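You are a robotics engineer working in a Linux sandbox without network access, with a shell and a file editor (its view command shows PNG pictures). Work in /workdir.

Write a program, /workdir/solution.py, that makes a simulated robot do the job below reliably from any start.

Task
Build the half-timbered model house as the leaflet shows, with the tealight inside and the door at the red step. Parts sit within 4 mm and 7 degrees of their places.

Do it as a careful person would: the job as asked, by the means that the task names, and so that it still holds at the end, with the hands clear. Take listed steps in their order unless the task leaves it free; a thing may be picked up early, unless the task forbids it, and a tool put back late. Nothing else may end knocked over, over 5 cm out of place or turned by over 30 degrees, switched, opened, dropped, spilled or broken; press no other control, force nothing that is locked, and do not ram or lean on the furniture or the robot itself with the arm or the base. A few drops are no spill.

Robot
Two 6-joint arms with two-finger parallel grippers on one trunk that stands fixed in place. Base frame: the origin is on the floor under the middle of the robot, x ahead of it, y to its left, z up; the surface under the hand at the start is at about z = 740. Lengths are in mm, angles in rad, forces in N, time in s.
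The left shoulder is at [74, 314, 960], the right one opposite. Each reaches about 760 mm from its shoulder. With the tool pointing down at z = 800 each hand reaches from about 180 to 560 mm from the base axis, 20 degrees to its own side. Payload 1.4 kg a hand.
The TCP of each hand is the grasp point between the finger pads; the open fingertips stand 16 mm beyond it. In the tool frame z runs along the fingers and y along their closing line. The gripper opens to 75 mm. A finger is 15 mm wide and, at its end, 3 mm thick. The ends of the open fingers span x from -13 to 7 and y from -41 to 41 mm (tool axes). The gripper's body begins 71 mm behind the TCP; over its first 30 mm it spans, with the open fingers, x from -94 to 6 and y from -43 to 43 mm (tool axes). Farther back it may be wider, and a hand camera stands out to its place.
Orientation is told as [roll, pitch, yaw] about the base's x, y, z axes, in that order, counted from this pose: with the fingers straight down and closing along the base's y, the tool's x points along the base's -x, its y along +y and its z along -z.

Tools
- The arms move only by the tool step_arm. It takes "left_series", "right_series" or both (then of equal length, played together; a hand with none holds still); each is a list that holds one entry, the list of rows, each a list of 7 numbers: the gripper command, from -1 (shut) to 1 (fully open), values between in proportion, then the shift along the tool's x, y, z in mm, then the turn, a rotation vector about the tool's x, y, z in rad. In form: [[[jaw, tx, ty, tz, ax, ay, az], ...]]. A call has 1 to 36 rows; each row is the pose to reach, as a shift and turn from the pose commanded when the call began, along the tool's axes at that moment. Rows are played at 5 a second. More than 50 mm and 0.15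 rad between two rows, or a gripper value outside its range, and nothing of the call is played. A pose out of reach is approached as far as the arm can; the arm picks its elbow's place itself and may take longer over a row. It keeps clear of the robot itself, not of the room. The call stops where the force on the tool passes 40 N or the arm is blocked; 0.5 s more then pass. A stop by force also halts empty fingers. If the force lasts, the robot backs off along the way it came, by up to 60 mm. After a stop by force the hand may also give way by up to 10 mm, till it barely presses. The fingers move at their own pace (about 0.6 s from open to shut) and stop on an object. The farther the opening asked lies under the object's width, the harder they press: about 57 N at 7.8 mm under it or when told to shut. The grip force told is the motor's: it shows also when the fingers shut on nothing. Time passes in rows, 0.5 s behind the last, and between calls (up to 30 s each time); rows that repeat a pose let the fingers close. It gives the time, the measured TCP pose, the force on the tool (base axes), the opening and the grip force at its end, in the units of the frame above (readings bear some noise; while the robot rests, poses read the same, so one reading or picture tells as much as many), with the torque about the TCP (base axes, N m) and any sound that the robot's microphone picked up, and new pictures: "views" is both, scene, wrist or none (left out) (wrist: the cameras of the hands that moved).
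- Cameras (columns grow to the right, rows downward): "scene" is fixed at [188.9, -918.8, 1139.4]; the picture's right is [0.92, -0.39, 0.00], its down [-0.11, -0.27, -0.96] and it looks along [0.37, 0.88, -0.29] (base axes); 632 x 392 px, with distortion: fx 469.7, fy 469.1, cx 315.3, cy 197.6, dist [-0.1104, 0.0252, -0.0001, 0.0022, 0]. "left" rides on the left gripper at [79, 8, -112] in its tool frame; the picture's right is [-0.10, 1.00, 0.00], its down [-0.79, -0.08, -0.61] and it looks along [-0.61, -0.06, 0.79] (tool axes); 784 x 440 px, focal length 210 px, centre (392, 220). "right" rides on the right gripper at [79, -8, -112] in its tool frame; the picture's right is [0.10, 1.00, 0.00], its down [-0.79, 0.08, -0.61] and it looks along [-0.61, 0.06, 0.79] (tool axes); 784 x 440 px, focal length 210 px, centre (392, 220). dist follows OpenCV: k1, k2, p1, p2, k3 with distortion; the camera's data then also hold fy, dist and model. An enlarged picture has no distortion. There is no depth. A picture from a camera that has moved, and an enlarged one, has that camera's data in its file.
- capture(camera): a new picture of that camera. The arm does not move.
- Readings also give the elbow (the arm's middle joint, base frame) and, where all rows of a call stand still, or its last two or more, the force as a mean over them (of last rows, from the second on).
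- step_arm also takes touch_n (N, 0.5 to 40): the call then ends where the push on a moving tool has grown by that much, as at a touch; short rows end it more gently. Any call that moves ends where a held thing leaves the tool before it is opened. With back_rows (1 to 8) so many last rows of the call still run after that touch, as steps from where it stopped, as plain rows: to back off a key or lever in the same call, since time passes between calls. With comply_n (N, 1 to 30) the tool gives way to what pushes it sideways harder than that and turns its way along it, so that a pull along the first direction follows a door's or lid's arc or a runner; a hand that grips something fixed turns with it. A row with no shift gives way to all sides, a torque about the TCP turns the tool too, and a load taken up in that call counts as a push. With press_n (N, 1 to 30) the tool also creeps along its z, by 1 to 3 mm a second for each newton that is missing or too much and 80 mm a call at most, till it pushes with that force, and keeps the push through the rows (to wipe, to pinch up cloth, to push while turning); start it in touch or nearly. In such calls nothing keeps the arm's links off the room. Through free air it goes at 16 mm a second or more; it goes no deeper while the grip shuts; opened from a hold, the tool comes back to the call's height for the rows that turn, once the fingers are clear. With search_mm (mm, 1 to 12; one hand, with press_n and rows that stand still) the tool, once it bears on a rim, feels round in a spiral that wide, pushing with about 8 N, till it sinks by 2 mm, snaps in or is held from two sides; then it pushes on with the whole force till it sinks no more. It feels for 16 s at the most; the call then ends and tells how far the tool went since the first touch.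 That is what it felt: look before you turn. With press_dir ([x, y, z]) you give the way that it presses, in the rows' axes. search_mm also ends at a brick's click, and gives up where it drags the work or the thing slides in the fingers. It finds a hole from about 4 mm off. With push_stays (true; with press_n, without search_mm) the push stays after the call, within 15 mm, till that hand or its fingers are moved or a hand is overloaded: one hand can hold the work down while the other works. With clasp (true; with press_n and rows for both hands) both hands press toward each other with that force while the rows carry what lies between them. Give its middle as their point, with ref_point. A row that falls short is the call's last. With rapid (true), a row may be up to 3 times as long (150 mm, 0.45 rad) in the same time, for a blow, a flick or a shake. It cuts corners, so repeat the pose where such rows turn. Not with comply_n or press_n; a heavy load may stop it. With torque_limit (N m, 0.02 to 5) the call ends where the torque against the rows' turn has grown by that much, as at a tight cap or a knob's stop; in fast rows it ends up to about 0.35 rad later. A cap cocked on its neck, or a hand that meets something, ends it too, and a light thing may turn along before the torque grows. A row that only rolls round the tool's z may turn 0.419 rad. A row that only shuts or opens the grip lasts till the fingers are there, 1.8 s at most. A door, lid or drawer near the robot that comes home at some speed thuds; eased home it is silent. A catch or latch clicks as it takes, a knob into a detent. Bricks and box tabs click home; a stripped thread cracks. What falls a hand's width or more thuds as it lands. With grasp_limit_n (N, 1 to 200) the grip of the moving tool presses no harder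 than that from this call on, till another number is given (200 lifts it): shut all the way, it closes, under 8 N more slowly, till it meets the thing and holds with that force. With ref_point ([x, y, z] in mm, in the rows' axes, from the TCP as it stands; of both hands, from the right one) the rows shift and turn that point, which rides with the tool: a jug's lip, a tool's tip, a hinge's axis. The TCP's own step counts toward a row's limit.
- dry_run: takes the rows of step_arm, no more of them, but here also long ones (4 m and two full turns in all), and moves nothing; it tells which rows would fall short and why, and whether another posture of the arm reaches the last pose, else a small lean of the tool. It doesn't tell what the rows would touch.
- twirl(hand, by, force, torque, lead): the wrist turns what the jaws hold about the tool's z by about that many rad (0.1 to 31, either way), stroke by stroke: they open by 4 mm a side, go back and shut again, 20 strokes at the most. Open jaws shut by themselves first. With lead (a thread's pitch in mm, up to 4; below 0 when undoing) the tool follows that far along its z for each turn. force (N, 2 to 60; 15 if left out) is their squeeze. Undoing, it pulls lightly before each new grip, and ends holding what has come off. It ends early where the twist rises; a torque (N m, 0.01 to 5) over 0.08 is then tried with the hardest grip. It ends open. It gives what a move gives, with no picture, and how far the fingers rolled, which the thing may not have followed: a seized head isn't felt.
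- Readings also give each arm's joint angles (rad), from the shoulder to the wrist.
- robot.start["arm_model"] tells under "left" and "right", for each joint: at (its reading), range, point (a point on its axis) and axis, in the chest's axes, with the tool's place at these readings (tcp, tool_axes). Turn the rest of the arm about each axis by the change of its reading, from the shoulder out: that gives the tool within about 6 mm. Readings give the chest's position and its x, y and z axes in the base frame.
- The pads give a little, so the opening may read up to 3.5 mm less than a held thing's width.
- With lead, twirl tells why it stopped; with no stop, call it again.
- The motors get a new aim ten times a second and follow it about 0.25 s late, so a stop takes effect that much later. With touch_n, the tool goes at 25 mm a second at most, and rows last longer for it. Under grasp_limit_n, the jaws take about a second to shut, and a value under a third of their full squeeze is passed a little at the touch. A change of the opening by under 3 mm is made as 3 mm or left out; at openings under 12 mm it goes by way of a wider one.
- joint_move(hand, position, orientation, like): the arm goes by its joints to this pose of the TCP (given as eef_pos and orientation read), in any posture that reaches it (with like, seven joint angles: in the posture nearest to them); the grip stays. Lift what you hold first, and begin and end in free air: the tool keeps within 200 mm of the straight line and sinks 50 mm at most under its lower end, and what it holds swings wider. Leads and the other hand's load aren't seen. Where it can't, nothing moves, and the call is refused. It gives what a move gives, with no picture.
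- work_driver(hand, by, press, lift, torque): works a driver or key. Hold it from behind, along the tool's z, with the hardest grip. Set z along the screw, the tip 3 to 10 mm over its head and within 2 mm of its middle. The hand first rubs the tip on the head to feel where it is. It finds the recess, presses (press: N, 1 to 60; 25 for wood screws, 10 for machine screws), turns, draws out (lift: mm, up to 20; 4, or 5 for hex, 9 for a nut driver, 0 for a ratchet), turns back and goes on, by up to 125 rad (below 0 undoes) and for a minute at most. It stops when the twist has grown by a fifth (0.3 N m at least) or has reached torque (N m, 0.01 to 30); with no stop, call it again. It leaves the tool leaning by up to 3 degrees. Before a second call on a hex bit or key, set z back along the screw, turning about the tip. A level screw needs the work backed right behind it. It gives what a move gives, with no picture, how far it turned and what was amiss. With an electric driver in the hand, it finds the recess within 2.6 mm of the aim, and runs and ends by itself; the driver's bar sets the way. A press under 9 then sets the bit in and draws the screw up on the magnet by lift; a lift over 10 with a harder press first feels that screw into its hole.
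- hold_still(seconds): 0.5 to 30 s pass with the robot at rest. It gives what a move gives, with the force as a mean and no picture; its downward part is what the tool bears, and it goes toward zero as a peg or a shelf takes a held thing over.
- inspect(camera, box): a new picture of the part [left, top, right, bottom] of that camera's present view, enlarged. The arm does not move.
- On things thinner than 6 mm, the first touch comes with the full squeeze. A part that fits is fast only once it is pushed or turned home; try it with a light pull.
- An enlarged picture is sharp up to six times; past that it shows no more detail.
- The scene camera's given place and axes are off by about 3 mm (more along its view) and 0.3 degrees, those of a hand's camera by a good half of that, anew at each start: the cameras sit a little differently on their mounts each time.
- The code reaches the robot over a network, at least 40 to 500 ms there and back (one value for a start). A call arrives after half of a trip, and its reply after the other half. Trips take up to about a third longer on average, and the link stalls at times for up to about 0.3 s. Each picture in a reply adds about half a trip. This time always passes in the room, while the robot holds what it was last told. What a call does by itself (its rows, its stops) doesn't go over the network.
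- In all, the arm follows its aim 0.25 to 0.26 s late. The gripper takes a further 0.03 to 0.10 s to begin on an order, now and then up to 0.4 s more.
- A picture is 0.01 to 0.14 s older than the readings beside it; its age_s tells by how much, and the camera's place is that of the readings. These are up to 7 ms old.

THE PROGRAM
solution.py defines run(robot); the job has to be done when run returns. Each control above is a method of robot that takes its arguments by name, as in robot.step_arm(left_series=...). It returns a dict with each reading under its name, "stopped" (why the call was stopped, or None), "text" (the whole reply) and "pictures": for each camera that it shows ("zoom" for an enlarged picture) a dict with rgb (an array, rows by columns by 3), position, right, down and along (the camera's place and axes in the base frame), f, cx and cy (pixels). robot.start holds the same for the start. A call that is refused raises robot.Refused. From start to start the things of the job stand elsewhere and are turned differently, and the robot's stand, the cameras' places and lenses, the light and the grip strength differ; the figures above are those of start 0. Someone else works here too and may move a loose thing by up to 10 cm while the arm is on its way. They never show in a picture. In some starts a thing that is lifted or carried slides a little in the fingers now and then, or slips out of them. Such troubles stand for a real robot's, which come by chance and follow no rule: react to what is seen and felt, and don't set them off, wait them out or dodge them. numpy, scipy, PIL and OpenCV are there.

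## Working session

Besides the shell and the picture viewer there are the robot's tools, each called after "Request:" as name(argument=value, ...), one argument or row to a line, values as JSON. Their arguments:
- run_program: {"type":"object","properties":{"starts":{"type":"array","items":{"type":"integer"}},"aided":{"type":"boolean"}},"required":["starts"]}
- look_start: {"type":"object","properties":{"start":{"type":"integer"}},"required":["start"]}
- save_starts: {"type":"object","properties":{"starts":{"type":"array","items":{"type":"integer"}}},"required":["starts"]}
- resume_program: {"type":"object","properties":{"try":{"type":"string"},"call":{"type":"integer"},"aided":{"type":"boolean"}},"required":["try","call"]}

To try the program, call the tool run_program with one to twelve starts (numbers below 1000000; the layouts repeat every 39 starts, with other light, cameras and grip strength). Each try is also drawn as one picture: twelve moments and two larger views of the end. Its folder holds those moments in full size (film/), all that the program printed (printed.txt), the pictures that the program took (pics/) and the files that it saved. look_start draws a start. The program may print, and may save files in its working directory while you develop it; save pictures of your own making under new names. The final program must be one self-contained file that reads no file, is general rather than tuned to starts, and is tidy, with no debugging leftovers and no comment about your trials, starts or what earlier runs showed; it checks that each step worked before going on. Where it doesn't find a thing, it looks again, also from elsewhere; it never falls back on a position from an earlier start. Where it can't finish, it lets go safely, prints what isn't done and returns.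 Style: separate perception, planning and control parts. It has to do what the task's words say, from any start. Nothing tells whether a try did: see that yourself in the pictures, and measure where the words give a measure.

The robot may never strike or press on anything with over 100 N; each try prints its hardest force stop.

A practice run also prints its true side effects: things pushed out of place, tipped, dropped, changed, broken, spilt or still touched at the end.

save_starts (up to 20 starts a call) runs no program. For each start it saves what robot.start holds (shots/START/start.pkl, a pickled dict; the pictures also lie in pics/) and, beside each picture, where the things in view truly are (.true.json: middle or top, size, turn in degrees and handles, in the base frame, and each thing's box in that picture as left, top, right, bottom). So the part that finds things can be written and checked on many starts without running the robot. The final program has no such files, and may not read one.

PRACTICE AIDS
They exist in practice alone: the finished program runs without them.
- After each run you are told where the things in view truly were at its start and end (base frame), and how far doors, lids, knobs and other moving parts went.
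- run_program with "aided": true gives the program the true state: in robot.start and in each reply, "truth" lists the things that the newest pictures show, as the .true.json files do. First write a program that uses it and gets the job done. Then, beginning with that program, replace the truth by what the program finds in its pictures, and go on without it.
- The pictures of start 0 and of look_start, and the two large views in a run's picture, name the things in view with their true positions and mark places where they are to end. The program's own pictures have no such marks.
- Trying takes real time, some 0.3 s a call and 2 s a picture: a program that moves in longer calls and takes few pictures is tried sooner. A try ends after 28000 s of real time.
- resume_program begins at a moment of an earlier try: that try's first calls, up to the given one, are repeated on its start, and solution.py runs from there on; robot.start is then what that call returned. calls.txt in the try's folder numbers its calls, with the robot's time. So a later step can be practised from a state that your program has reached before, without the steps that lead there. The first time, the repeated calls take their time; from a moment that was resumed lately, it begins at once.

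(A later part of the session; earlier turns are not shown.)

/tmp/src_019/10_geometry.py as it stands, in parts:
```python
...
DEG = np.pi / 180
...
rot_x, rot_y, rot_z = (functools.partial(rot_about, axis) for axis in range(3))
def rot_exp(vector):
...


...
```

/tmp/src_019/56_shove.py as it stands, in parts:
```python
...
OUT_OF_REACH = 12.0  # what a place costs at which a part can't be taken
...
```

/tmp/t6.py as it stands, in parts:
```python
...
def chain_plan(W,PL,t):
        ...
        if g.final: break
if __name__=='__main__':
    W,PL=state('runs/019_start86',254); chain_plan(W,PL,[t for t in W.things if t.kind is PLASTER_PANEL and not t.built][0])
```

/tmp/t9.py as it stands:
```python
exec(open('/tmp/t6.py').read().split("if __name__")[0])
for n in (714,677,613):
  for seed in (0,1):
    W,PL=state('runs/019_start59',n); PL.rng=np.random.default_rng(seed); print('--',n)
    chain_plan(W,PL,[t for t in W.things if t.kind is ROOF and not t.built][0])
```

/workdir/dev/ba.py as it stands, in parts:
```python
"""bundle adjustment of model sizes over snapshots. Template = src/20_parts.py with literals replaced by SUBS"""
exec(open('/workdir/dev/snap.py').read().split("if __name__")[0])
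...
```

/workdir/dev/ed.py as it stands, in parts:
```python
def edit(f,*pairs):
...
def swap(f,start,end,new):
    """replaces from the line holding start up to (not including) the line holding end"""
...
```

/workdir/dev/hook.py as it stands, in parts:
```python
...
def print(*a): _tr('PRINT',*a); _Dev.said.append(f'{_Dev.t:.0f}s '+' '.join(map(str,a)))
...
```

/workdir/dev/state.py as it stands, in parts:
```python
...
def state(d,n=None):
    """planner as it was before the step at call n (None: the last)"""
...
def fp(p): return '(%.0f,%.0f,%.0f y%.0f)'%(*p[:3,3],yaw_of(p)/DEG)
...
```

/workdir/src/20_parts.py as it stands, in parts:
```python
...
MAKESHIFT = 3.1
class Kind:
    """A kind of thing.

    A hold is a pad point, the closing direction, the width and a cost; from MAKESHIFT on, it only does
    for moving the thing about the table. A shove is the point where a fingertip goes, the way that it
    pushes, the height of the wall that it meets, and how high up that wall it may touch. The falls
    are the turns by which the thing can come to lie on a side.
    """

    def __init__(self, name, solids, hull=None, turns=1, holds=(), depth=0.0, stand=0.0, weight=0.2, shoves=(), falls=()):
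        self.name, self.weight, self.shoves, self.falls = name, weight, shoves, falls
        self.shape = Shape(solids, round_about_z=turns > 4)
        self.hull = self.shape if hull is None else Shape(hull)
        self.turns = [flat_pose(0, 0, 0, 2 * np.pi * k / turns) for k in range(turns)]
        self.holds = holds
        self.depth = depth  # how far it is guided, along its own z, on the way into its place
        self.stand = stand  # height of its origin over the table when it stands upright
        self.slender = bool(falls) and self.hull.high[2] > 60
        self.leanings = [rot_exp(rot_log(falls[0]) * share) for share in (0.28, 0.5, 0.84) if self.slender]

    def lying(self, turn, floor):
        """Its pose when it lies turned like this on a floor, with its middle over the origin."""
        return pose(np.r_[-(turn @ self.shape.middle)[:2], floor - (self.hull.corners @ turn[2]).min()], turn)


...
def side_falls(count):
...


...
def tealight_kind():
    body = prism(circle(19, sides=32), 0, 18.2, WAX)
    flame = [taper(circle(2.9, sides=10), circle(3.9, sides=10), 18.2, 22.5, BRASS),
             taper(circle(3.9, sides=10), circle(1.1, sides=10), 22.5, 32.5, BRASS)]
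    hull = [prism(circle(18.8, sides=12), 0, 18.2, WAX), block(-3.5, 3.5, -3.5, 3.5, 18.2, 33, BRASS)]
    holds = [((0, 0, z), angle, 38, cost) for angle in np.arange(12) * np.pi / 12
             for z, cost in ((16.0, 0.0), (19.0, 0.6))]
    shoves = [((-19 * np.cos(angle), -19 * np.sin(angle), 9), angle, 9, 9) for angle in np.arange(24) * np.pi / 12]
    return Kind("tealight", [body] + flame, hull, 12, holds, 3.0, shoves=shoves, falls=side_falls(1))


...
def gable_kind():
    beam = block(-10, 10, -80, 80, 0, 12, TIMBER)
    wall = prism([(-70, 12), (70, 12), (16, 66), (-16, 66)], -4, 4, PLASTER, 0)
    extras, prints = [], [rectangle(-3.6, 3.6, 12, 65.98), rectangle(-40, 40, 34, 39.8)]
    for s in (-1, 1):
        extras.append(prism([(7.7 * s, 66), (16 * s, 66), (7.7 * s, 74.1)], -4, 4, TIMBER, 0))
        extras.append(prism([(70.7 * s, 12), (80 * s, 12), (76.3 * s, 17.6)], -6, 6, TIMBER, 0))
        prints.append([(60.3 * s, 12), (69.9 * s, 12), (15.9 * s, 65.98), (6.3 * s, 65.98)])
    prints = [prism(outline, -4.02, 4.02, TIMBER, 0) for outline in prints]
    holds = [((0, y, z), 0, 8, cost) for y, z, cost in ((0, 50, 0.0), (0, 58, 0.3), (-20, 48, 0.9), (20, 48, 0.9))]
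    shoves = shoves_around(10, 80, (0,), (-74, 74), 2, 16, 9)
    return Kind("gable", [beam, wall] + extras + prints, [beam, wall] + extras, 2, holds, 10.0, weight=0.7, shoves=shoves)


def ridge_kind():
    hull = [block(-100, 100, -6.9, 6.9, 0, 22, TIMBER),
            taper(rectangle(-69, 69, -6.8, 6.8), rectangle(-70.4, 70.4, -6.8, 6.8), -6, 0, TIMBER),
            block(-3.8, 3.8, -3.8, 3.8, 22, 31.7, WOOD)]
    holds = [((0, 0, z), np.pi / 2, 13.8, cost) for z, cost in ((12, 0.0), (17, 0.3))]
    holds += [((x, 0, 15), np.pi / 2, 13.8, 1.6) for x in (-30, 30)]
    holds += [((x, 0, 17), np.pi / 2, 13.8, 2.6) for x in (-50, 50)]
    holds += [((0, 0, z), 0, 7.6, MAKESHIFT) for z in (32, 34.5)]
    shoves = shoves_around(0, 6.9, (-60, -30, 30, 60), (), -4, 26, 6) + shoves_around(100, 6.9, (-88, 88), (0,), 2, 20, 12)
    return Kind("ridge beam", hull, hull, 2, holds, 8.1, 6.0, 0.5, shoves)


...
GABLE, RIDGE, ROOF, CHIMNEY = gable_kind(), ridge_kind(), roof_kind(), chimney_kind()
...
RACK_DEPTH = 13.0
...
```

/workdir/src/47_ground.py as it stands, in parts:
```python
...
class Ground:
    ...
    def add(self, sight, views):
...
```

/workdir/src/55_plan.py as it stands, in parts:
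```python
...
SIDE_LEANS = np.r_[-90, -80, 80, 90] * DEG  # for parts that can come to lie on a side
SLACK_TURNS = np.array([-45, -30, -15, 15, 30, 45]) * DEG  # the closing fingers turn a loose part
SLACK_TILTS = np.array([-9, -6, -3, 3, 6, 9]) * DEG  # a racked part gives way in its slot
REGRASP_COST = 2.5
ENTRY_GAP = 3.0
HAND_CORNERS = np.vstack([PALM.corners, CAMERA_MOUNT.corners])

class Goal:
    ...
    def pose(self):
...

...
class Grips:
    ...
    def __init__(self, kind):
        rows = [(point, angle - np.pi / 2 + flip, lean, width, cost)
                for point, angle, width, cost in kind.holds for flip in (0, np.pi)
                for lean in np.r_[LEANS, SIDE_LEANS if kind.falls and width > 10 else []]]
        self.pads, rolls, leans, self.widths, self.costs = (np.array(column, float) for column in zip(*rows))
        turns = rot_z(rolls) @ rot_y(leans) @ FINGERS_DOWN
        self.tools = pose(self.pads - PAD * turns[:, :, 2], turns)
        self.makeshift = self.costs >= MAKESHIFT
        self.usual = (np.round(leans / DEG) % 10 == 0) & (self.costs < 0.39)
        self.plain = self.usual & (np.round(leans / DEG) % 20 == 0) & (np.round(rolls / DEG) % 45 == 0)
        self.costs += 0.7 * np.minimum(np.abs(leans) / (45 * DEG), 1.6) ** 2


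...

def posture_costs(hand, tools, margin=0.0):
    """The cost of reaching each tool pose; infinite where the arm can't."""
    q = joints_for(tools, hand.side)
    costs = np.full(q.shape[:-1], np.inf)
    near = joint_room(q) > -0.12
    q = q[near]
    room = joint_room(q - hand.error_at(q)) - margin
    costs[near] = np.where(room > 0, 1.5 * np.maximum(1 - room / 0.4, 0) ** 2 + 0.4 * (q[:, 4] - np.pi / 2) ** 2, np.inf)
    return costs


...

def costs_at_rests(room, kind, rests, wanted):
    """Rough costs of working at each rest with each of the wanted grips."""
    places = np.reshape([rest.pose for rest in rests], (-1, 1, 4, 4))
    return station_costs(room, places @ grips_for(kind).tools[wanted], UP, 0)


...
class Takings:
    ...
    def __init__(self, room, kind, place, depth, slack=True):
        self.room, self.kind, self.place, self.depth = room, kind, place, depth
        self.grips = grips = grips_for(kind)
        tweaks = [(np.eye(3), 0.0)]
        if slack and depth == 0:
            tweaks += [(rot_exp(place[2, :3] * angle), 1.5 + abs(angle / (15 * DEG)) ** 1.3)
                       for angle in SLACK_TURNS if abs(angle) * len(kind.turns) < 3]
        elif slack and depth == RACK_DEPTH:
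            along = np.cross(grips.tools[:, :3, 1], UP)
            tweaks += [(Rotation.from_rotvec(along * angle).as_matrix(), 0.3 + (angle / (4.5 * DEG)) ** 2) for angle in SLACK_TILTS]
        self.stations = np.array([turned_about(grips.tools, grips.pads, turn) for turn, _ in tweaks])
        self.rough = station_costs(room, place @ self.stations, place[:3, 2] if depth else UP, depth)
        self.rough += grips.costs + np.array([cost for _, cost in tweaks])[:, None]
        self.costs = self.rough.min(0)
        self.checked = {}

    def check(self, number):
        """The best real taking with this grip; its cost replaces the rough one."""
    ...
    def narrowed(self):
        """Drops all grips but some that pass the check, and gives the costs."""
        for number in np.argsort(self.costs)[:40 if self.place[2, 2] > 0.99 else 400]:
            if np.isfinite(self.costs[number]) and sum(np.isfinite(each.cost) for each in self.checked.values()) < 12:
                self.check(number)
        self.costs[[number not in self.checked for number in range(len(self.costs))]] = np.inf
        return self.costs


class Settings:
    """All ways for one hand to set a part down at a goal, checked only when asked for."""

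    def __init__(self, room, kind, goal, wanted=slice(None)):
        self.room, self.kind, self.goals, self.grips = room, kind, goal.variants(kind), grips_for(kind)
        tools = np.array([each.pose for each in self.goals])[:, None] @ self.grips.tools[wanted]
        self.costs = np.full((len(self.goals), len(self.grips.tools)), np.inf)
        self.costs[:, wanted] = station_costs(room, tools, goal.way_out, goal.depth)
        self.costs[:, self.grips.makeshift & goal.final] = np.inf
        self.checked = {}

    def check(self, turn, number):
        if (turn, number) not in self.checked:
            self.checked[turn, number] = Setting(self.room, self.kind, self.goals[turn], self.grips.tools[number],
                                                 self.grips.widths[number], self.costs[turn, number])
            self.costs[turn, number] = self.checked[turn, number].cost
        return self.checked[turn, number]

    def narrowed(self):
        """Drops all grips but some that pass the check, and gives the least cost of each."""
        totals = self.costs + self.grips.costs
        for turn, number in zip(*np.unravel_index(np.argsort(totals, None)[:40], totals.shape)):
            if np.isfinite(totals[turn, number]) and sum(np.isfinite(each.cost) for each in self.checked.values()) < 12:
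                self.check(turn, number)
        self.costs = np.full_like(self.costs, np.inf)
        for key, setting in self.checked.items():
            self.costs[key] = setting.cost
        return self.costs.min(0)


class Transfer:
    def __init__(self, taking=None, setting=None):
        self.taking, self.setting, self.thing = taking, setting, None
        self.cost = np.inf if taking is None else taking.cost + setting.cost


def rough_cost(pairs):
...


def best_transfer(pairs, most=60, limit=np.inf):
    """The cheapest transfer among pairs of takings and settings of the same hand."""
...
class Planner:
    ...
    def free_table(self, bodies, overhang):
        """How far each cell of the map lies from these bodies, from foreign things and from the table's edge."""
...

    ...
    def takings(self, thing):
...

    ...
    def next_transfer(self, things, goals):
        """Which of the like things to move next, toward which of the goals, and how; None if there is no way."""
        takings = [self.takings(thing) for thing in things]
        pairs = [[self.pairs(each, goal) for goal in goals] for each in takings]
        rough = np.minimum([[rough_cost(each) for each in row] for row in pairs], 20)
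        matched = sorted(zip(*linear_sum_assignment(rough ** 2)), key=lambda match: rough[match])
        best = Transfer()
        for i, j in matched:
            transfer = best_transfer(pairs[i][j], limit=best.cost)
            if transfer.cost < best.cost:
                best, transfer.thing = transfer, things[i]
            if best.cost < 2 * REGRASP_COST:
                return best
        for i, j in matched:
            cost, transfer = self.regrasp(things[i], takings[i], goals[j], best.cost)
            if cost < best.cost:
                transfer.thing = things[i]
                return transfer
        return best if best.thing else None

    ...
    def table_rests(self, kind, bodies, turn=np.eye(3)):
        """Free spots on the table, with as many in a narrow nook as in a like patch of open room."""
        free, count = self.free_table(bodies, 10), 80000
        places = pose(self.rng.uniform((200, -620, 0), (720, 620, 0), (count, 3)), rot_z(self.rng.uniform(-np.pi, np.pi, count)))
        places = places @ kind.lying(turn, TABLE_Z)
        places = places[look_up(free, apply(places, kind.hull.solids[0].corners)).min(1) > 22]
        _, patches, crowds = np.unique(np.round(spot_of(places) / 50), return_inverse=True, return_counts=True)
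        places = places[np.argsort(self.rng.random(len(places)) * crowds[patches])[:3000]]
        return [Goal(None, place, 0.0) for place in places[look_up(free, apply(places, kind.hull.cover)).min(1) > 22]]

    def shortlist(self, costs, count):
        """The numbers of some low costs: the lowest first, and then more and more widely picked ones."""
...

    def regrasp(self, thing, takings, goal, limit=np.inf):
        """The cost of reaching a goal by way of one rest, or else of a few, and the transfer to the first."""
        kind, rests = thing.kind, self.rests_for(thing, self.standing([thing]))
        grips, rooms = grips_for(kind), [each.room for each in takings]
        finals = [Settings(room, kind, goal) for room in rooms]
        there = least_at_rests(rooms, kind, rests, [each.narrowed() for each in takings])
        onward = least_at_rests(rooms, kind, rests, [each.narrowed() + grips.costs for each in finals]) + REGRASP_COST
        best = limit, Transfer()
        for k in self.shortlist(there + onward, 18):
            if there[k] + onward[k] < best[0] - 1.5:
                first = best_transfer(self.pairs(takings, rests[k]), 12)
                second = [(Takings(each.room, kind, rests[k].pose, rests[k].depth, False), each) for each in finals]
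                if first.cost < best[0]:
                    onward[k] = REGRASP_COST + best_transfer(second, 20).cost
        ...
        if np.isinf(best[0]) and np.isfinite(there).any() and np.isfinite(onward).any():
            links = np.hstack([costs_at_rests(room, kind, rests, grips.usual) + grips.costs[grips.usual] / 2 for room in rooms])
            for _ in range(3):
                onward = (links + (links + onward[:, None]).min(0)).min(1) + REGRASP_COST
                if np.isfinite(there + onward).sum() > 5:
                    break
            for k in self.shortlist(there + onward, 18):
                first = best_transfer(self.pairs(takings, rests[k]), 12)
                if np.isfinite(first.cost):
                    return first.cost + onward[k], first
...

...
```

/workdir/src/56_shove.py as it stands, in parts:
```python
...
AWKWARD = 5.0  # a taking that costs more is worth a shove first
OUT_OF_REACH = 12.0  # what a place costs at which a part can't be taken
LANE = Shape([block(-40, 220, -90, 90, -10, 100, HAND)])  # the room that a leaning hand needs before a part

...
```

```bash
cd /workdir && cat src/68_lookout.py src/45_sight.py
```

```text
# ======================================================================
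# Perception at work: finding the kit, and checking each step
# ======================================================================

SURVEY_POSES = [(-3 * DEG, 270, 1015), (25 * DEG, 370, 1105)]  # lean, reach and height of the tools
LOOK_SPOTS = [(x, y, TABLE_Z) for x in (620, 350) for y in (-400, -50, 100, 450)]
LOOSE_KINDS = (PLINTH, PANEL_RACK, POST_RACK, FRAME, ROOF, ROOF, GABLE, GABLE, RIDGE, CHIMNEY, TEALIGHT)
UNSEEN = pose((0, 0, -5000))
IN_RACK = spread(0.4, 0.4, 0.2, 1 * DEG, 1 * DEG, 2 * DEG)
SEATED = spread(0.6, 0.6, 0.2, 0.5 * DEG, 0.5 * DEG, 1.5 * DEG)
ASTRAY = spread([3] * 3, [5 * DEG] * 3)
SEARCH_RADIUS = 160.0


def sliding(thing, shift, turn, rise=0.0):
    """The doubt that comes of sliding over the table, in the thing's axes."""
    axes = adjoint(pose(rotation=thing.pose[:3, :3].T))
    return axes @ spread(shift, shift, rise, rise / 170, rise / 170, turn) @ axes.T


def between_pads(thing, shift, turn, across=0.0, tilt=0.0):
    """The doubt that comes of sliding between the fingers, in the thing's axes."""
    axes = adjoint(inverse(thing.place) @ pose((0, 0, PAD)))
    return axes @ spread(shift, across, shift, tilt, turn, tilt) @ axes.T


def corners_of(thing):
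    return apply(thing.pose, thing.kind.hull.corners)


def base_of(thing):
    """The thing that stands on the table, with this one on it."""
    return thing if thing.support is None else base_of(thing.support)


def offset_between(kind, place, other):
    """How far the middle of a thing lies from where it would at another pose, and how far it is turned."""
    middle = pose(kind.shape.middle)
    distance, angle = min((gap(place @ middle, other @ turn @ middle) for turn in kind.turns), key=lambda each: each[1])
    if kind.shape.round_about_z:
        angle = np.arccos(min(1.0, place[:3, 2] @ other[:3, 2]))
    return distance, angle


class Lookout:
    def __init__(self, crew):
        self.crew, self.world, self.cameras, self.sight = crew, crew.world, crew.cameras, Sight(crew.world)
        for kind in LOOSE_KINDS:
            thing = self.world.add_thing(kind, None, UNSEEN, ON_TABLE)
            for racked, place in RACKED.get(kind, ()):
                self.world.add_thing(racked, thing, place, IN_RACK)

    def survey(self):
        """Finds the kit on the table; looks from more places for what doesn't show at first."""
        planner, views = self.crew.planner, []
        for lean, reach, height in SURVEY_POSES:
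            for hand, arm in self.crew.arms.items():
                tool = pose(arm_base(hand.side) * [1, 1, 0] + (reach, 0, height), rot_y(-lean) @ FINGERS_DOWN)
                with contextlib.suppress(Trouble):
                    arm.travel([hand.joints, joints_for(tool, hand.side)])
                views.append(self.cameras[hand].wide_view())
                planner.waiting[hand] = hand.joints
        missing = [thing for thing in self.world.things if thing.support is None and not self.sight.find(views, thing)]
        planner.ground = Ground(self.sight, views)
        for spot in LOOK_SPOTS:
            if missing and (view := self.view_from_elsewhere(np.array(spot))):
                missing = [thing for thing in missing if not self.sight.find([view], thing)]
                planner.ground.add(self.sight, [view])

    def view_from_elsewhere(self, spot, distance=380.0, radius=SEARCH_RADIUS):
        """A view of the table round a spot, from a new place each time; None if no hand gets there."""
        for hand in sorted(self.world.hands, key=lambda hand: hand.side * spot[1] + self.crew.rng.normal(0, 80)):
            last = unit(hand.camera.pose[:3, 3] - spot)
            joints = viewpoint(self.crew.planner.room(hand), self.crew.cover(hand), spot, distance, 55 * DEG, self.crew.rng,
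                               lambda q, cameras: 12 * np.maximum(unit(cameras - spot) @ last - 0.8, 0))
            with contextlib.suppress(Trouble):
                if joints is not None:
                    self.crew.make_way_for(hand)
                    self.crew.go_to(hand, joints)
                    return self.view_round(hand, spot, radius)
        return None

    def view_round(self, hand, spot, radius=SEARCH_RADIUS):
        return self.cameras[hand].view_of(np.c_[circle(radius, *spot[:2], 8), np.full(8, TABLE_Z + 30)], 0)

    def looks(self, spot):
        """Views round a spot, if there is one, and then of the whole table; each with the distance to search within."""
        if spot is not None:
            yield [self.view_round(hand, spot) for hand in self.world.hands], SEARCH_RADIUS
        for each, radius in [(spot, SEARCH_RADIUS)] * 3 * (spot is not None) + [(np.array(each), np.inf) for each in LOOK_SPOTS]:
            if view := self.view_from_elsewhere(each):
                yield [view], radius

    def search(self, thing):
        """Looks for a thing in the seats that it may have dropped into, near where it was, and then everywhere."""
        spot = np.r_[apply(thing.pose, thing.kind.shape.middle)[:2], TABLE_Z] if thing.known else None
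        boards = [each for each in self.world.things if each.kind in BOARD_TOPS and each.known and thing.kind.holds]
        floors = Room(None, np.full(MAP_SIZE, TABLE_Z), self.crew.planner.standing([thing] + self.world.riders(thing))).heights
        thing.seat = None
        if thing.kind.holds:
            self.world.reset(thing, None, UNSEEN, ON_TABLE)
        for views, radius in self.looks(spot):
            for goal in thing.haunts:
                if self.shows_at(views, thing, goal, SURE_FIT):
                    return self.accept(thing, goal)
                self.world.reset(thing, None, UNSEEN, ON_TABLE)

            def allowed(points):
                near = spot is None or np.linalg.norm(points[:, :2] - spot[:2], axis=1) < radius
                return near & in_work_area(points) & (look_up(floors, points) > points[:, 2] - 5)

            if self.sight.find(views, thing, allowed, boards) and self.look_closer(thing):
                return self.crew.planner.ground.add(self.sight, views)
            if thing.kind.holds:
                self.world.reset(thing, None, UNSEEN, ON_TABLE)
        self.world.reset(thing, None, UNSEEN, ON_TABLE)

    def look_closer(self, thing):
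        """Measures a part that seems to have fallen from near by, from two sides; tells whether it is there."""
        if stands_on_table(thing.kind, thing.pose) and not thing.kind.slender:
            return True
        views = []
        for _ in range(2):
            view = self.view_from_elsewhere(apply(thing.pose, thing.kind.shape.middle), 240, 80)
            there = view and self.sight.follow(view, thing, spread([4] * 3, [6 * DEG] * 3))
            if there is False:
                return False
            views += [view] * bool(there)
        if views and thing.kind in (CORNER_POST, WALL_POST):
            self.sight.pick_turn(views, thing, np.arange(4 // len(thing.kind.turns)) * np.pi / 2)
        return bool(views)

    def locate(self, hand, thing, leeway=(10, 7 * DEG)):
        """Measures a thing that a hand works on; tells whether it is there, or None if it is hidden."""
        base = base_of(thing)
        view = self.cameras[hand].view_of(np.vstack([corners_of(thing), corners_of(base)]), 10 + leeway[0])
        there = self.sight.follow(view, base, sliding(base, *leeway))
        if there and base is not thing:
            self.sight.follow(view, thing, least=POOR_FIT)
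        return there

    def sight_work(self, hand, thing, goal, close):
        """Measures a held part against the place where it goes, with both cameras."""
        support, corners = goal.support, thing.kind.hull.corners
        foot = corners[corners[:, 2] < 20]
        points = np.vstack([apply(thing.pose, foot if close else corners), apply(goal.pose @ pose((0, 0, goal.depth)), foot)])
        views = [self.cameras[hand].view_of(points if close or support is None else np.vstack([points, corners_of(support)]),
                                            35 if close else 10)]
        if support is not None and self.sight.follow(views[0], support, sliding(support, 8, 5 * DEG)) is False and not close:
            raise Missing(support)
        found = self.sight_part(views[0], thing, goal)
        if goal.final:
            view = self.cameras[self.crew.other(hand)].view_of(np.vstack([points, corners_of(support)]), 10)
            if self.sight.follow(view, support):
                views.append(view)
                found = self.sight_part(view, thing, goal) or found
        if found is False and support is not None:
            raise Trouble(f"the {thing.kind.name} doesn't show in the hand")
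        if goal.final and not close:
            self.review(views)

    def sight_part(self, view, thing, goal):
        """Measures a held part, which may have slid in the fingers, and the parts that it is to rest on."""
        for carrier in self.world.carriers(thing.kind) if goal.final else ():
            self.sight.follow(view, carrier)
        return (self.sight.follow(view, thing, between_pads(thing, 4, 8 * DEG))
                or self.sight.follow(view, thing, between_pads(thing, 9, 22 * DEG)))

    def review(self, views):
        """Looks whether the parts that were built in are still there."""
        for thing in self.world.things:
            if thing.built and self.sight.is_gone(views, thing):
                thing.haunts = [thing.seat]
                raise Missing(thing)

    def shows_at(self, views, thing, goal, least=GOOD_FIT):
        """Takes a part to stand at a goal, and tells whether the views show it there or close by."""
        support = goal.support
        self.world.reset(thing, support, inverse(support.pose) @ self.world.seat_pose(thing.kind, goal), SEATED)
        return any([self.sight.follow(view, support, sliding(support, 8, 5 * DEG)) is not False
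                    and self.sight.follow(view, thing, ASTRAY, least, 0.1) for view in views])

    @staticmethod
    def accept(thing, goal):
        distance, angle = offset_between(thing.kind, thing.pose, goal.pose)
        if distance > 3.5 or angle > 6 * DEG:
            raise Trouble(f"the {thing.kind.name} stands {distance:.1f} mm and {angle / DEG:.0f} degrees off")
        thing.seat = goal if goal.final else None

    def confirm(self, hand, thing, goal):
        """Looks whether a part that was let go stands at its goal."""
        points = np.vstack([corners_of(thing), corners_of(goal.support)])
        views = [self.cameras[each].view_of(points) for each in [hand, self.crew.other(hand)][:1 + goal.final]]
        if not self.shows_at(views, thing, goal):
            raise Missing(thing)
        self.accept(thing, goal)
        if goal.final:
            self.review(views)
# ======================================================================
# Perception: keeping the world up to date from the hands' cameras
# ======================================================================

WORK_AREA = np.array([[110.0, -700.0], [950.0, 800.0]])
NO_FIT, POOR_FIT, GOOD_FIT, SURE_FIT = 0.33, 0.4, 0.5, 0.62
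GOOD_MATCH = 0.3


def in_work_area(points):
    return ((points[:, :2] > WORK_AREA[0]) & (points[:, :2] < WORK_AREA[1])).all(-1)


class View:
    """A picture from a hand's camera, with the readings that belong to it."""

    def __init__(self, picture, hand):
        self.picture, self.hand = picture, hand
        self.readings = hand.read_joints, hand.opening
        if hand.tint is None:
            hand.tint = table_tint(self.picture)

    def colours(self):
        return ColourView(self.picture, self.hand.tint)


class Sight:
    def __init__(self, world):
        self.world = world

    @contextlib.contextmanager
    def through(self, view):
        """Puts the hand where it was for this view, and gives its camera."""
        now = view.hand.read_joints, view.hand.opening
        self.world.take_readings(view.hand, *view.readings)
        yield view.hand.camera
        self.world.take_readings(view.hand, *now)

    def bodies(self, camera, without=()):
        """The robot and the known things, posed in a camera's frame."""
        back = inverse(camera.pose)
        out = [(thing.kind.shape, back @ thing.pose) for thing in self.world.things if thing not in without]
        for hand in self.world.hands:
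            out += [(shape, back @ hand.pose @ place) for shape, place in hand_bodies(hand.opening, FINGER_SHADES)
                    if shape is not CAMERA_MOUNT or camera is not hand.camera]
            out += [(LINK_BALL, back @ pose(centre)) for centre in link_balls(chain(hand.joints, hand.side)[0])[:-2]]
        return out + [(STAND, back)]

    def fit(self, view, thing, covariance=None):
        """Fits a thing, with all that stands on it, to a view."""
        camera = view.hand.camera
        if covariance is None:
            covariance = 1.5 * self.world.doubt(thing, camera) + spread([0.4] * 3, [0.3 * DEG] * 3)
        others = self.bodies(camera, [thing] + self.world.riders(thing)) + [(TABLE_TOP, inverse(camera.pose))]
        return fit_edges(view.picture, self.world.group(thing), inverse(camera.pose) @ thing.pose, covariance, others)

    def follow(self, view, thing, leeway=None, least=GOOD_FIT, margin=0.07):
        """Measures a thing near where it is believed to be, or within some leeway.

        Tells whether it is there; None if too little of it shows.
        """
        with self.through(view) as camera:
            fit = self.fit(view, thing)
            fewest = 90 if least >= SURE_FIT else 30
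            if fit.count < fewest:
                return None
            if leeway is not None:
                wide = self.fit(view, thing, self.world.doubt(thing, camera) + leeway + spread([0.4] * 3, [0.3 * DEG] * 3))
                if wide.count >= fewest and wide.quality > max(fit.quality + margin, least):
                    self.world.loosen(thing, leeway)
                    fit = wide
            if fit.quality < least:
                return False
            self.world.absorb_fit(thing, camera, fit)
        return True

    def is_gone(self, views, thing):
        """Whether much of a thing should show in the views, and doesn't."""
        fits = []
        for view in views:
            with self.through(view):
                fits.append(self.fit(view, thing))
            if fits[-1].count >= 90 and fits[-1].quality > NO_FIT:
                return False
        return max(fit.count for fit in fits) >= 150

    def candidates(self, view, thing, templates, allowed, boards):
        with self.through(view) as camera:
            known = self.bodies(camera, [thing] + self.world.riders(thing) + boards)
            floors = [(board.kind.shape, inverse(camera.pose) @ board.pose) for board in boards]
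            view.colours.aim(camera.pose, silhouette(view.picture, known, 2), silhouette(view.picture, floors, 2))
            return [(score, place, view) for template in templates
                    for score, place in view.colours.search(template, allowed)]

    def try_candidate(self, view, thing, place):
        """Fits a thing near a pose that its colours suggest; also gives the match of its colours there."""
        with self.through(view) as camera:
            self.world.reset(thing, None, place, lying_doubt(thing.kind, place))
            covariance = self.world.doubt(thing, camera)
            middle = thing.kind.shape.middle
            ray = unit(middle - apply(inverse(place), camera.pose[:3, 3]))
            across = (np.eye(3) - np.outer(ray, ray)) @ np.c_[np.eye(3), -skew(middle)]
            told = np.vstack([across / 4.0, np.r_[0, 0, 0, place[2, :3]] * thing.kind.shape.radius / 5.0])
            return self.fit(view, thing, np.linalg.inv(np.linalg.inv(covariance) + told.T @ told))

    def has_room(self, view, thing, fit):
        """Whether a thing can be where a fit puts it, without reaching into others."""
        with self.through(view) as camera:
            others = [Body(each.kind.hull, each.pose) for each in self.world.things
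                      if each.known and thing not in (each, each.support) and each.support not in self.world.hands]
            return clearance([(thing.kind.hull, np.eye(4))], (camera.pose @ fit.place)[None], others, -5) >= -5

    def find(self, views, thing, allowed=in_work_area, boards=()):
        """Searches the views for a thing on the table, and tells whether it was found.

        With boards, it may also have fallen over, against something or onto one of them.
        """
        kind, before = thing.kind, (thing.support, thing.place)
        floors = {TABLE_Z} | {TABLE_Z + BOARD_TOPS[board.kind] for board in boards}
        templates = [Template(self.world.group(thing), kind.lying(turn, floor), 2 * np.pi / (len(kind.turns) if turn[2, 2] > 0.99 else 1))
                     for turn in [np.eye(3), *([*kind.falls, *kind.leanings] if boards else ())] for floor in sorted(floors)]
        found = [each for view in views for each in self.candidates(view, thing, templates, allowed, list(boards))]
        found.sort(key=lambda each: -each[0])
        best = (0.0,)
        for score, place, view in found[:10 + len(templates)]:
            if score < GOOD_MATCH * (0.85 if boards else 1) or score + 0.7 < best[0]:
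                break
            for turn in (0, np.pi)[:1 + (kind in LOPSIDED)]:
                turned = place @ pose(rotation=rot_z(turn))
                fit = self.try_candidate(view, thing, turned)
                good = fit.quality > GOOD_FIT if place[2, 2] > 0.99 else fit.quality > SURE_FIT and fit.count > 60
                if good and score + fit.quality > best[0] and self.has_room(view, thing, fit):
                    best = score + fit.quality, turned, view, fit
        if len(best) == 1:
            self.world.reset(thing, *before, ON_TABLE)
            return False
        _, place, view, fit = best
        with self.through(view) as camera:
            self.world.reset(thing, None, place, lying_doubt(kind, place))
            self.world.absorb_fit(thing, camera, fit)
        for other in views:
            if other is not view:
                self.follow(other, thing, least=GOOD_FIT + 0.1)
        return True

    def pick_turn(self, views, thing, turns):
        """Turns a thing about its own z to where it explains the most edges."""
        place, merits = thing.place, np.zeros(len(turns))
        for (number, turn), view in itertools.product(enumerate(turns), views):
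            thing.place = place @ pose(rotation=rot_z(turn))
            with self.through(view):
                edges = self.fit(view, thing, spread([0.8] * 3, [1 * DEG] * 3)).edges
            merits[number] += 0 if edges is None else edges.pitch * (edges.found - 0.3).sum() / view.picture.f
        self.world.reset(thing, thing.support, place @ pose(rotation=rot_z(turns[merits.argmax()])), spread([1.5] * 3, [2 * DEG] * 3))


class Camera:
    """Takes enlarged pictures with a hand's camera."""

    def __init__(self, robot, world, hand):
        self.robot, self.world, self.hand = robot, world, hand
        self.full = Picture(robot.start["pictures"][hand.name])
        self.mount = inverse(forward(hand.read_joints, hand.side)) @ self.full.told
        hand.camera = world.add_camera(hand, self.mount, spread([2] * 3, [0.2 * DEG] * 3))

    def view(self, box):
        picture = Picture(self.robot.inspect(camera=self.hand.name, box=[int(edge) for edge in box])["pictures"]["zoom"])
        self.world.take_readings(self.hand, joints_for(picture.told @ inverse(self.mount), self.hand.side), self.hand.opening)
        return View(picture, self.hand)

    def wide_view(self):
        width, height = self.full.size
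        return self.view(np.array([0.194, 0, 0.806, 0.614]) * (width, height, width, height))

    def view_of(self, points, margin=12.0):
        """A view that just holds some points, with a margin in mm."""
        local = apply(inverse(self.hand.camera.pose), points)
        local[:, 2] = np.maximum(local[:, 2], 30)
        pixels, rims = self.full.project(local), self.full.f * margin / local[:, 2:]
        low, high = np.maximum((pixels - rims).min(0), 0), np.minimum((pixels + rims).max(0), self.full.size)
        half = self.full.size / 2 * np.clip(((high - low) / self.full.size).max(), 1 / 6, 1)
        middle = np.clip((low + high) / 2, half, self.full.size - half)
        return self.view(np.r_[middle - half, middle + half])
```

```bash
cd /workdir && cat > /tmp/e1.py <<'EOF'
exec(open('dev/ed.py').read())
edit('src/20_parts.py',
('''    are the turns by which the thing can come to lie on a side.
''','''    are the turns by which the thing can come to lie on a side, and the slack is how far the closing
    fingers can turn it on the table.
'''),
('weight=0.2, shoves=(), falls=()):\n        self.name, self.weight, self.shoves, self.falls = name, weight, shoves, falls',
 'weight=0.2, shoves=(), falls=(),\n                 slack=30 * DEG):\n        self.name, self.weight, self.shoves, self.falls, self.slack = name, weight, shoves, falls, slack'),
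('3.0, shoves=shoves, falls=side_falls(1))','3.0, shoves=shoves, falls=side_falls(1), slack=0.0)'),
('2, holds, 10.0, weight=0.7, shoves=shoves)','2, holds, 10.0, weight=0.7, shoves=shoves, slack=45 * DEG)'),
('8.1, 6.0, 0.5, shoves)','8.1, 6.0, 0.5, shoves, slack=45 * DEG)'))
edit('src/55_plan.py',
('SLACK_TURNS = np.array([-45, -30, -15, 15, 30, 45]) * DEG  # the closing fingers turn a loose part\n',
 'SLACK_TURNS = np.array([-45, -30, -15, 15, 30, 45]) * DEG  # the closing fingers turn a loose part\n'),
('''        self.makeshift = self.costs >= MAKESHIFT
''','''        self.bearings = np.unique(np.round(np.c_[rolls, leans], 3), axis=0, return_inverse=True)[1].ravel()
        self.makeshift = self.costs >= MAKESHIFT
'''),
('''def posture_costs(hand''','''def slack_turns(kind):
    """The angles by which the closing fingers may have to turn a loose part, with their costs."""
    return [(0.0, 0.0)] + [(angle, 1.5 + 4.2 * (abs(angle) / kind.slack) ** 1.4) for angle in SLACK_TURNS if abs(angle) < kind.slack + DEG]


def posture_costs(hand'''),
('''def costs_at_rests(room, kind, rests, wanted):
    """Rough costs of working at each rest with each of the wanted grips."""
    places = np.reshape([rest.pose for rest in rests], (-1, 1, 4, 4))
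''','''def costs_at_rests(room, kind, rests, wanted, slack=0.0):
    """Rough costs of working at each rest with each of the wanted grips."""
    places = np.reshape([rest.pose for rest in rests], (-1, 1, 4, 4))
    places = pose(places[..., :3, 3], rot_z(slack) @ places[..., :3, :3])
'''),
('''        tweaks = [(np.eye(3), 0.0)]
        if slack and depth == 0:
            tweaks += [(rot_exp(place[2, :3] * angle), 1.5 + abs(angle / (15 * DEG)) ** 1.3)
                       for angle in SLACK_TURNS if abs(angle) * len(kind.turns) < 3]
        elif slack and depth == RACK_DEPTH:
''','''        tweaks = [(rot_exp(place[2, :3] * angle), cost) for angle, cost in slack_turns(kind) if slack and depth == 0 or not angle]
        if slack and depth == RACK_DEPTH:
'''))
swap('src/55_plan.py','''        """Drops all grips but some that pass the check, and gives the costs."""''','class Settings','''        """The costs of some grips of different bearings that pass the check; infinite for all others."""
        costs, bearings = np.full_like(self.costs, np.inf), set()
        for number in np.argsort(self.costs)[:np.isfinite(self.costs).sum()]:
            if len(bearings) == 20 or len(self.checked) > (70 if self.place[2, 2] > 0.99 else 400):
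                break
            if self.grips.bearings[number] not in bearings and np.isfinite(self.check(number).cost):
                costs[number] = self.costs[number]
                bearings.add(self.grips.bearings[number])
        self.costs = costs
        return costs


''')
swap('src/55_plan.py','''        """Drops all grips but some that pass the check, and gives the least cost of each."""''','class Transfer','''        """Drops all grips but some of different bearings that pass the check, and gives the least cost of each."""
        totals, costs, bearings = self.costs + self.grips.costs, np.full_like(self.costs, np.inf), set()
        for turn, number in zip(*np.unravel_index(np.argsort(totals, None)[:np.isfinite(totals).sum()], totals.shape)):
            if len(bearings) == 20 or len(self.checked) > 70:
                break
            if self.grips.bearings[number] not in bearings and np.isfinite(self.check(turn, number).cost):
                costs[turn, number] = self.costs[turn, number]
                bearings.add(self.grips.bearings[number])
        self.costs = costs
        return costs.min(0)


''')
edit('src/55_plan.py',
('''        """The costs of some grips of different bearings that pass the check; infinite for all others."""''','''        """Drops all grips but some of different bearings that pass the check, and gives the costs."""'''),
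('''        takings = [self.takings(thing) for thing in things]
        pairs = [[self.pairs(each, goal) for goal in goals] for each in takings]
        rough = np.minimum([[rough_cost(each) for each in row] for row in pairs], 20)
        matched = sorted(zip(*linear_sum_assignment(rough ** 2)), key=lambda match: rough[match])
''','''        kind, takings = things[0].kind, [self.takings(thing) for thing in things]
        pairs = [[self.pairs(each, goal) for goal in goals] for each in takings]
        to_take = [min(OUT_OF_REACH, *(each.costs.min() for each in both)) for both in takings]
        to_set = [min(OUT_OF_REACH, *((Settings(each.room, kind, goal).costs + each.grips.costs).min() for each in takings[0]))
                  for goal in goals]
        rough = np.minimum([[rough_cost(each) for each in row] for row in pairs], np.add.outer(to_take, to_set) + 2 * REGRASP_COST)
        matched = sorted(zip(*linear_sum_assignment(rough ** 2)), key=lambda match: rough[match])
'''),
('''        for i, j in matched:
            cost, transfer = self.regrasp(things[i], takings[i], goals[j], best.cost)
''','''        others = sorted(set(np.ndindex(rough.shape)) - set(matched), key=lambda match: rough[match])
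        for i, j in matched + others[:4] * (best.thing is None):
            transfer = best_transfer(pairs[i][j])
            cost, transfer = min((transfer.cost, transfer), self.regrasp(things[i], takings[i], goals[j], best.cost), key=lambda each: each[0])
'''),
('REGRASP_COST = 2.5\n','REGRASP_COST = 2.5\nOUT_OF_REACH = 12.0  # what a place costs at which a hand can\'t work\n'),
('free, count = self.free_table(bodies, 10), 80000','free, count = self.free_table(bodies, 3), 80000'),
('corners)).min(1) > 22]','corners)).min(1) > 15]'),('cover)).min(1) > 22]','cover)).min(1) > 15]'),
('''            links = np.hstack([costs_at_rests(room, kind, rests, grips.usual) + grips.costs[grips.usual] / 2 for room in rooms])
            for _ in range(3):
                onward = (links + (links + onward[:, None]).min(0)).min(1) + REGRASP_COST
                if np.isfinite(there + onward).sum() > 5:
                    break
            for k in self.shortlist(there + onward, 18):
''','''            links = [np.hstack([costs_at_rests(room, kind, rests, grips.usual, angle) + grips.costs[grips.usual] / 2 for room in rooms])
                     + cost for angle, cost in slack_turns(kind)]
            leaving, coming = np.min(links, 0), links[0]
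            onward = (leaving + (coming + onward[:, None]).min(0)).min(1) + REGRASP_COST
            for _ in range(2):
                onward = np.minimum(onward, (leaving + (coming + onward[:, None]).min(0)).min(1) + REGRASP_COST)
            for k in self.shortlist(there + onward, 45):
'''))
edit('src/56_shove.py',("OUT_OF_REACH = 12.0  # what a place costs at which a part can't be taken\n",''))
EOF
python /tmp/e1.py; ./build.sh dev/hook.py; python /tmp/t9.py | tail -n 60
```

```text
-- 714
roof half left 1.2+0.3 w 26.2 -> up (646,385,745 y-26) 2s
roof half left 2.4+0.1 w 26.2 -> up (325,278,745 y111) 3s
roof half left 8.3+0.6 w 26.2 -> FINAL (409,55,900 y107) 4s
-- 714
roof half left 0.8+0.1 w 26.2 -> up (592,407,745 y-76) 1s
roof half left 0.2+0.8 w 26.2 -> up (322,284,745 y-71) 3s
roof half left 6.9+0.1 w 26.2 -> up (302,389,745 y88) 4s
roof half left 7.4+0.1 w 26.2 -> up (637,356,745 y123) 5s
roof half left 1.6+0.6 w 26.2 -> FINAL (409,55,900 y107) 5s
-- 677
roof half left 4.1+0.1 w 26.2 -> up (321,265,745 y107) 1s
roof half left 8.5+0.6 w 26.2 -> FINAL (409,55,900 y107) 2s
-- 677
roof half left 4.1+0.1 w 26.2 -> up (303,364,745 y91) 2s
roof half left 0.1+0.1 w 26.2 -> up (326,272,745 y104) 3s
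roof half left 0.7+1.2 w 26.2 -> up (622,343,745 y119) 4s
roof half left 1.8+0.6 w 26.2 -> FINAL (409,55,900 y107) 4s
-- 613
roof half left 1.2+0.1 w 26.2 -> up (624,392,745 y-83) 1s
roof half left 0.7+0.5 w 26.2 -> up (334,274,745 y-61) 3s
roof half left 0.8+1.2 w 26.2 -> up (644,412,745 y160) 3s
roof half left 1.7+0.6 w 26.2 -> FINAL (409,55,900 y107) 4s
-- 613
roof half left 1.2+0.2 w 26.2 -> up (647,290,745 y-60) 1s
roof half left 1.3+1.4 w 26.2 -> up (640,429,745 y-16) 3s
roof half left 2.0+0.1 w 26.2 -> up (312,298,745 y104) 4s
roof half left 1.3+0.1 w 26.2 -> up (595,384,745 y98) 6s
roof half left 3.0+0.6 w 26.2 -> FINAL (409,55,900 y107) 6s
```

```bash
cd /workdir && cat > /tmp/t9.py <<'EOF'
exec(open('/tmp/t6.py').read().split("if __name__")[0])
for d,n in (('019_start65',1296),('019_start74',525),('019_start74',566),('018_start51',720),('019_start81',613)):
    try: W,PL=state('runs/'+d,n)
    except Exception as e: print(d,repr(e)); continue
    print('--',d,n); t=[t for t in W.things if t.kind is ROOF and not t.built][-1]; print(fp(t.pose))
    chain_plan(W,PL,t)
EOF
python /tmp/t9.py | tail -n 60
```

```text
-- 019_start65 1296
(718,306,745 y-172)
shove roof half left (719,286,745 y-159) 9.6
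roof half left 8.0+0.7 w 26.2 -> up (553,448,745 y-93) 1s
roof half left 0.1+0.6 w 26.2 -> FINAL (310,82,899 y-166) 1s
-- 019_start74 525
(729,300,745 y-174)
shove roof half left (697,366,745 y-157) 9.7
roof half left 8.0+0.7 w 26.2 -> up (306,478,745 y-110) 2s
roof half left 0.1+0.2 w 26.2 -> FINAL (369,71,899 y173) 2s
-- 019_start74 566
(764,283,745 y-151)
shove roof half left (733,337,745 y-173) 12.4
shove roof half left (733,307,745 y-162) 11.7
shove roof half left (721,335,745 y-173) 11.1
shove roof half left (704,264,745 y170) 10.5
shove roof half left (692,336,745 y-173) 9.8
shove roof half left (676,265,745 y170) 9.1
roof half left 7.7+0.9 w 26.2 -> FINAL (369,71,899 y173) 7s
-- 018_start51 720
(639,321,745 y-97)
roof half left 0.8+0.2 w 26.2 -> up (327,562,745 y0) 1s
roof half left 0.1+0.2 w 26.2 -> FINAL (315,68,899 y-179) 1s
-- 019_start81 613
(706,320,745 y-157)
roof half left 7.3+0.8 w 26.2 -> up (406,525,745 y28) 1s
roof half left 2.4+0.6 w 26.2 -> FINAL (377,54,900 y106) 1s
```

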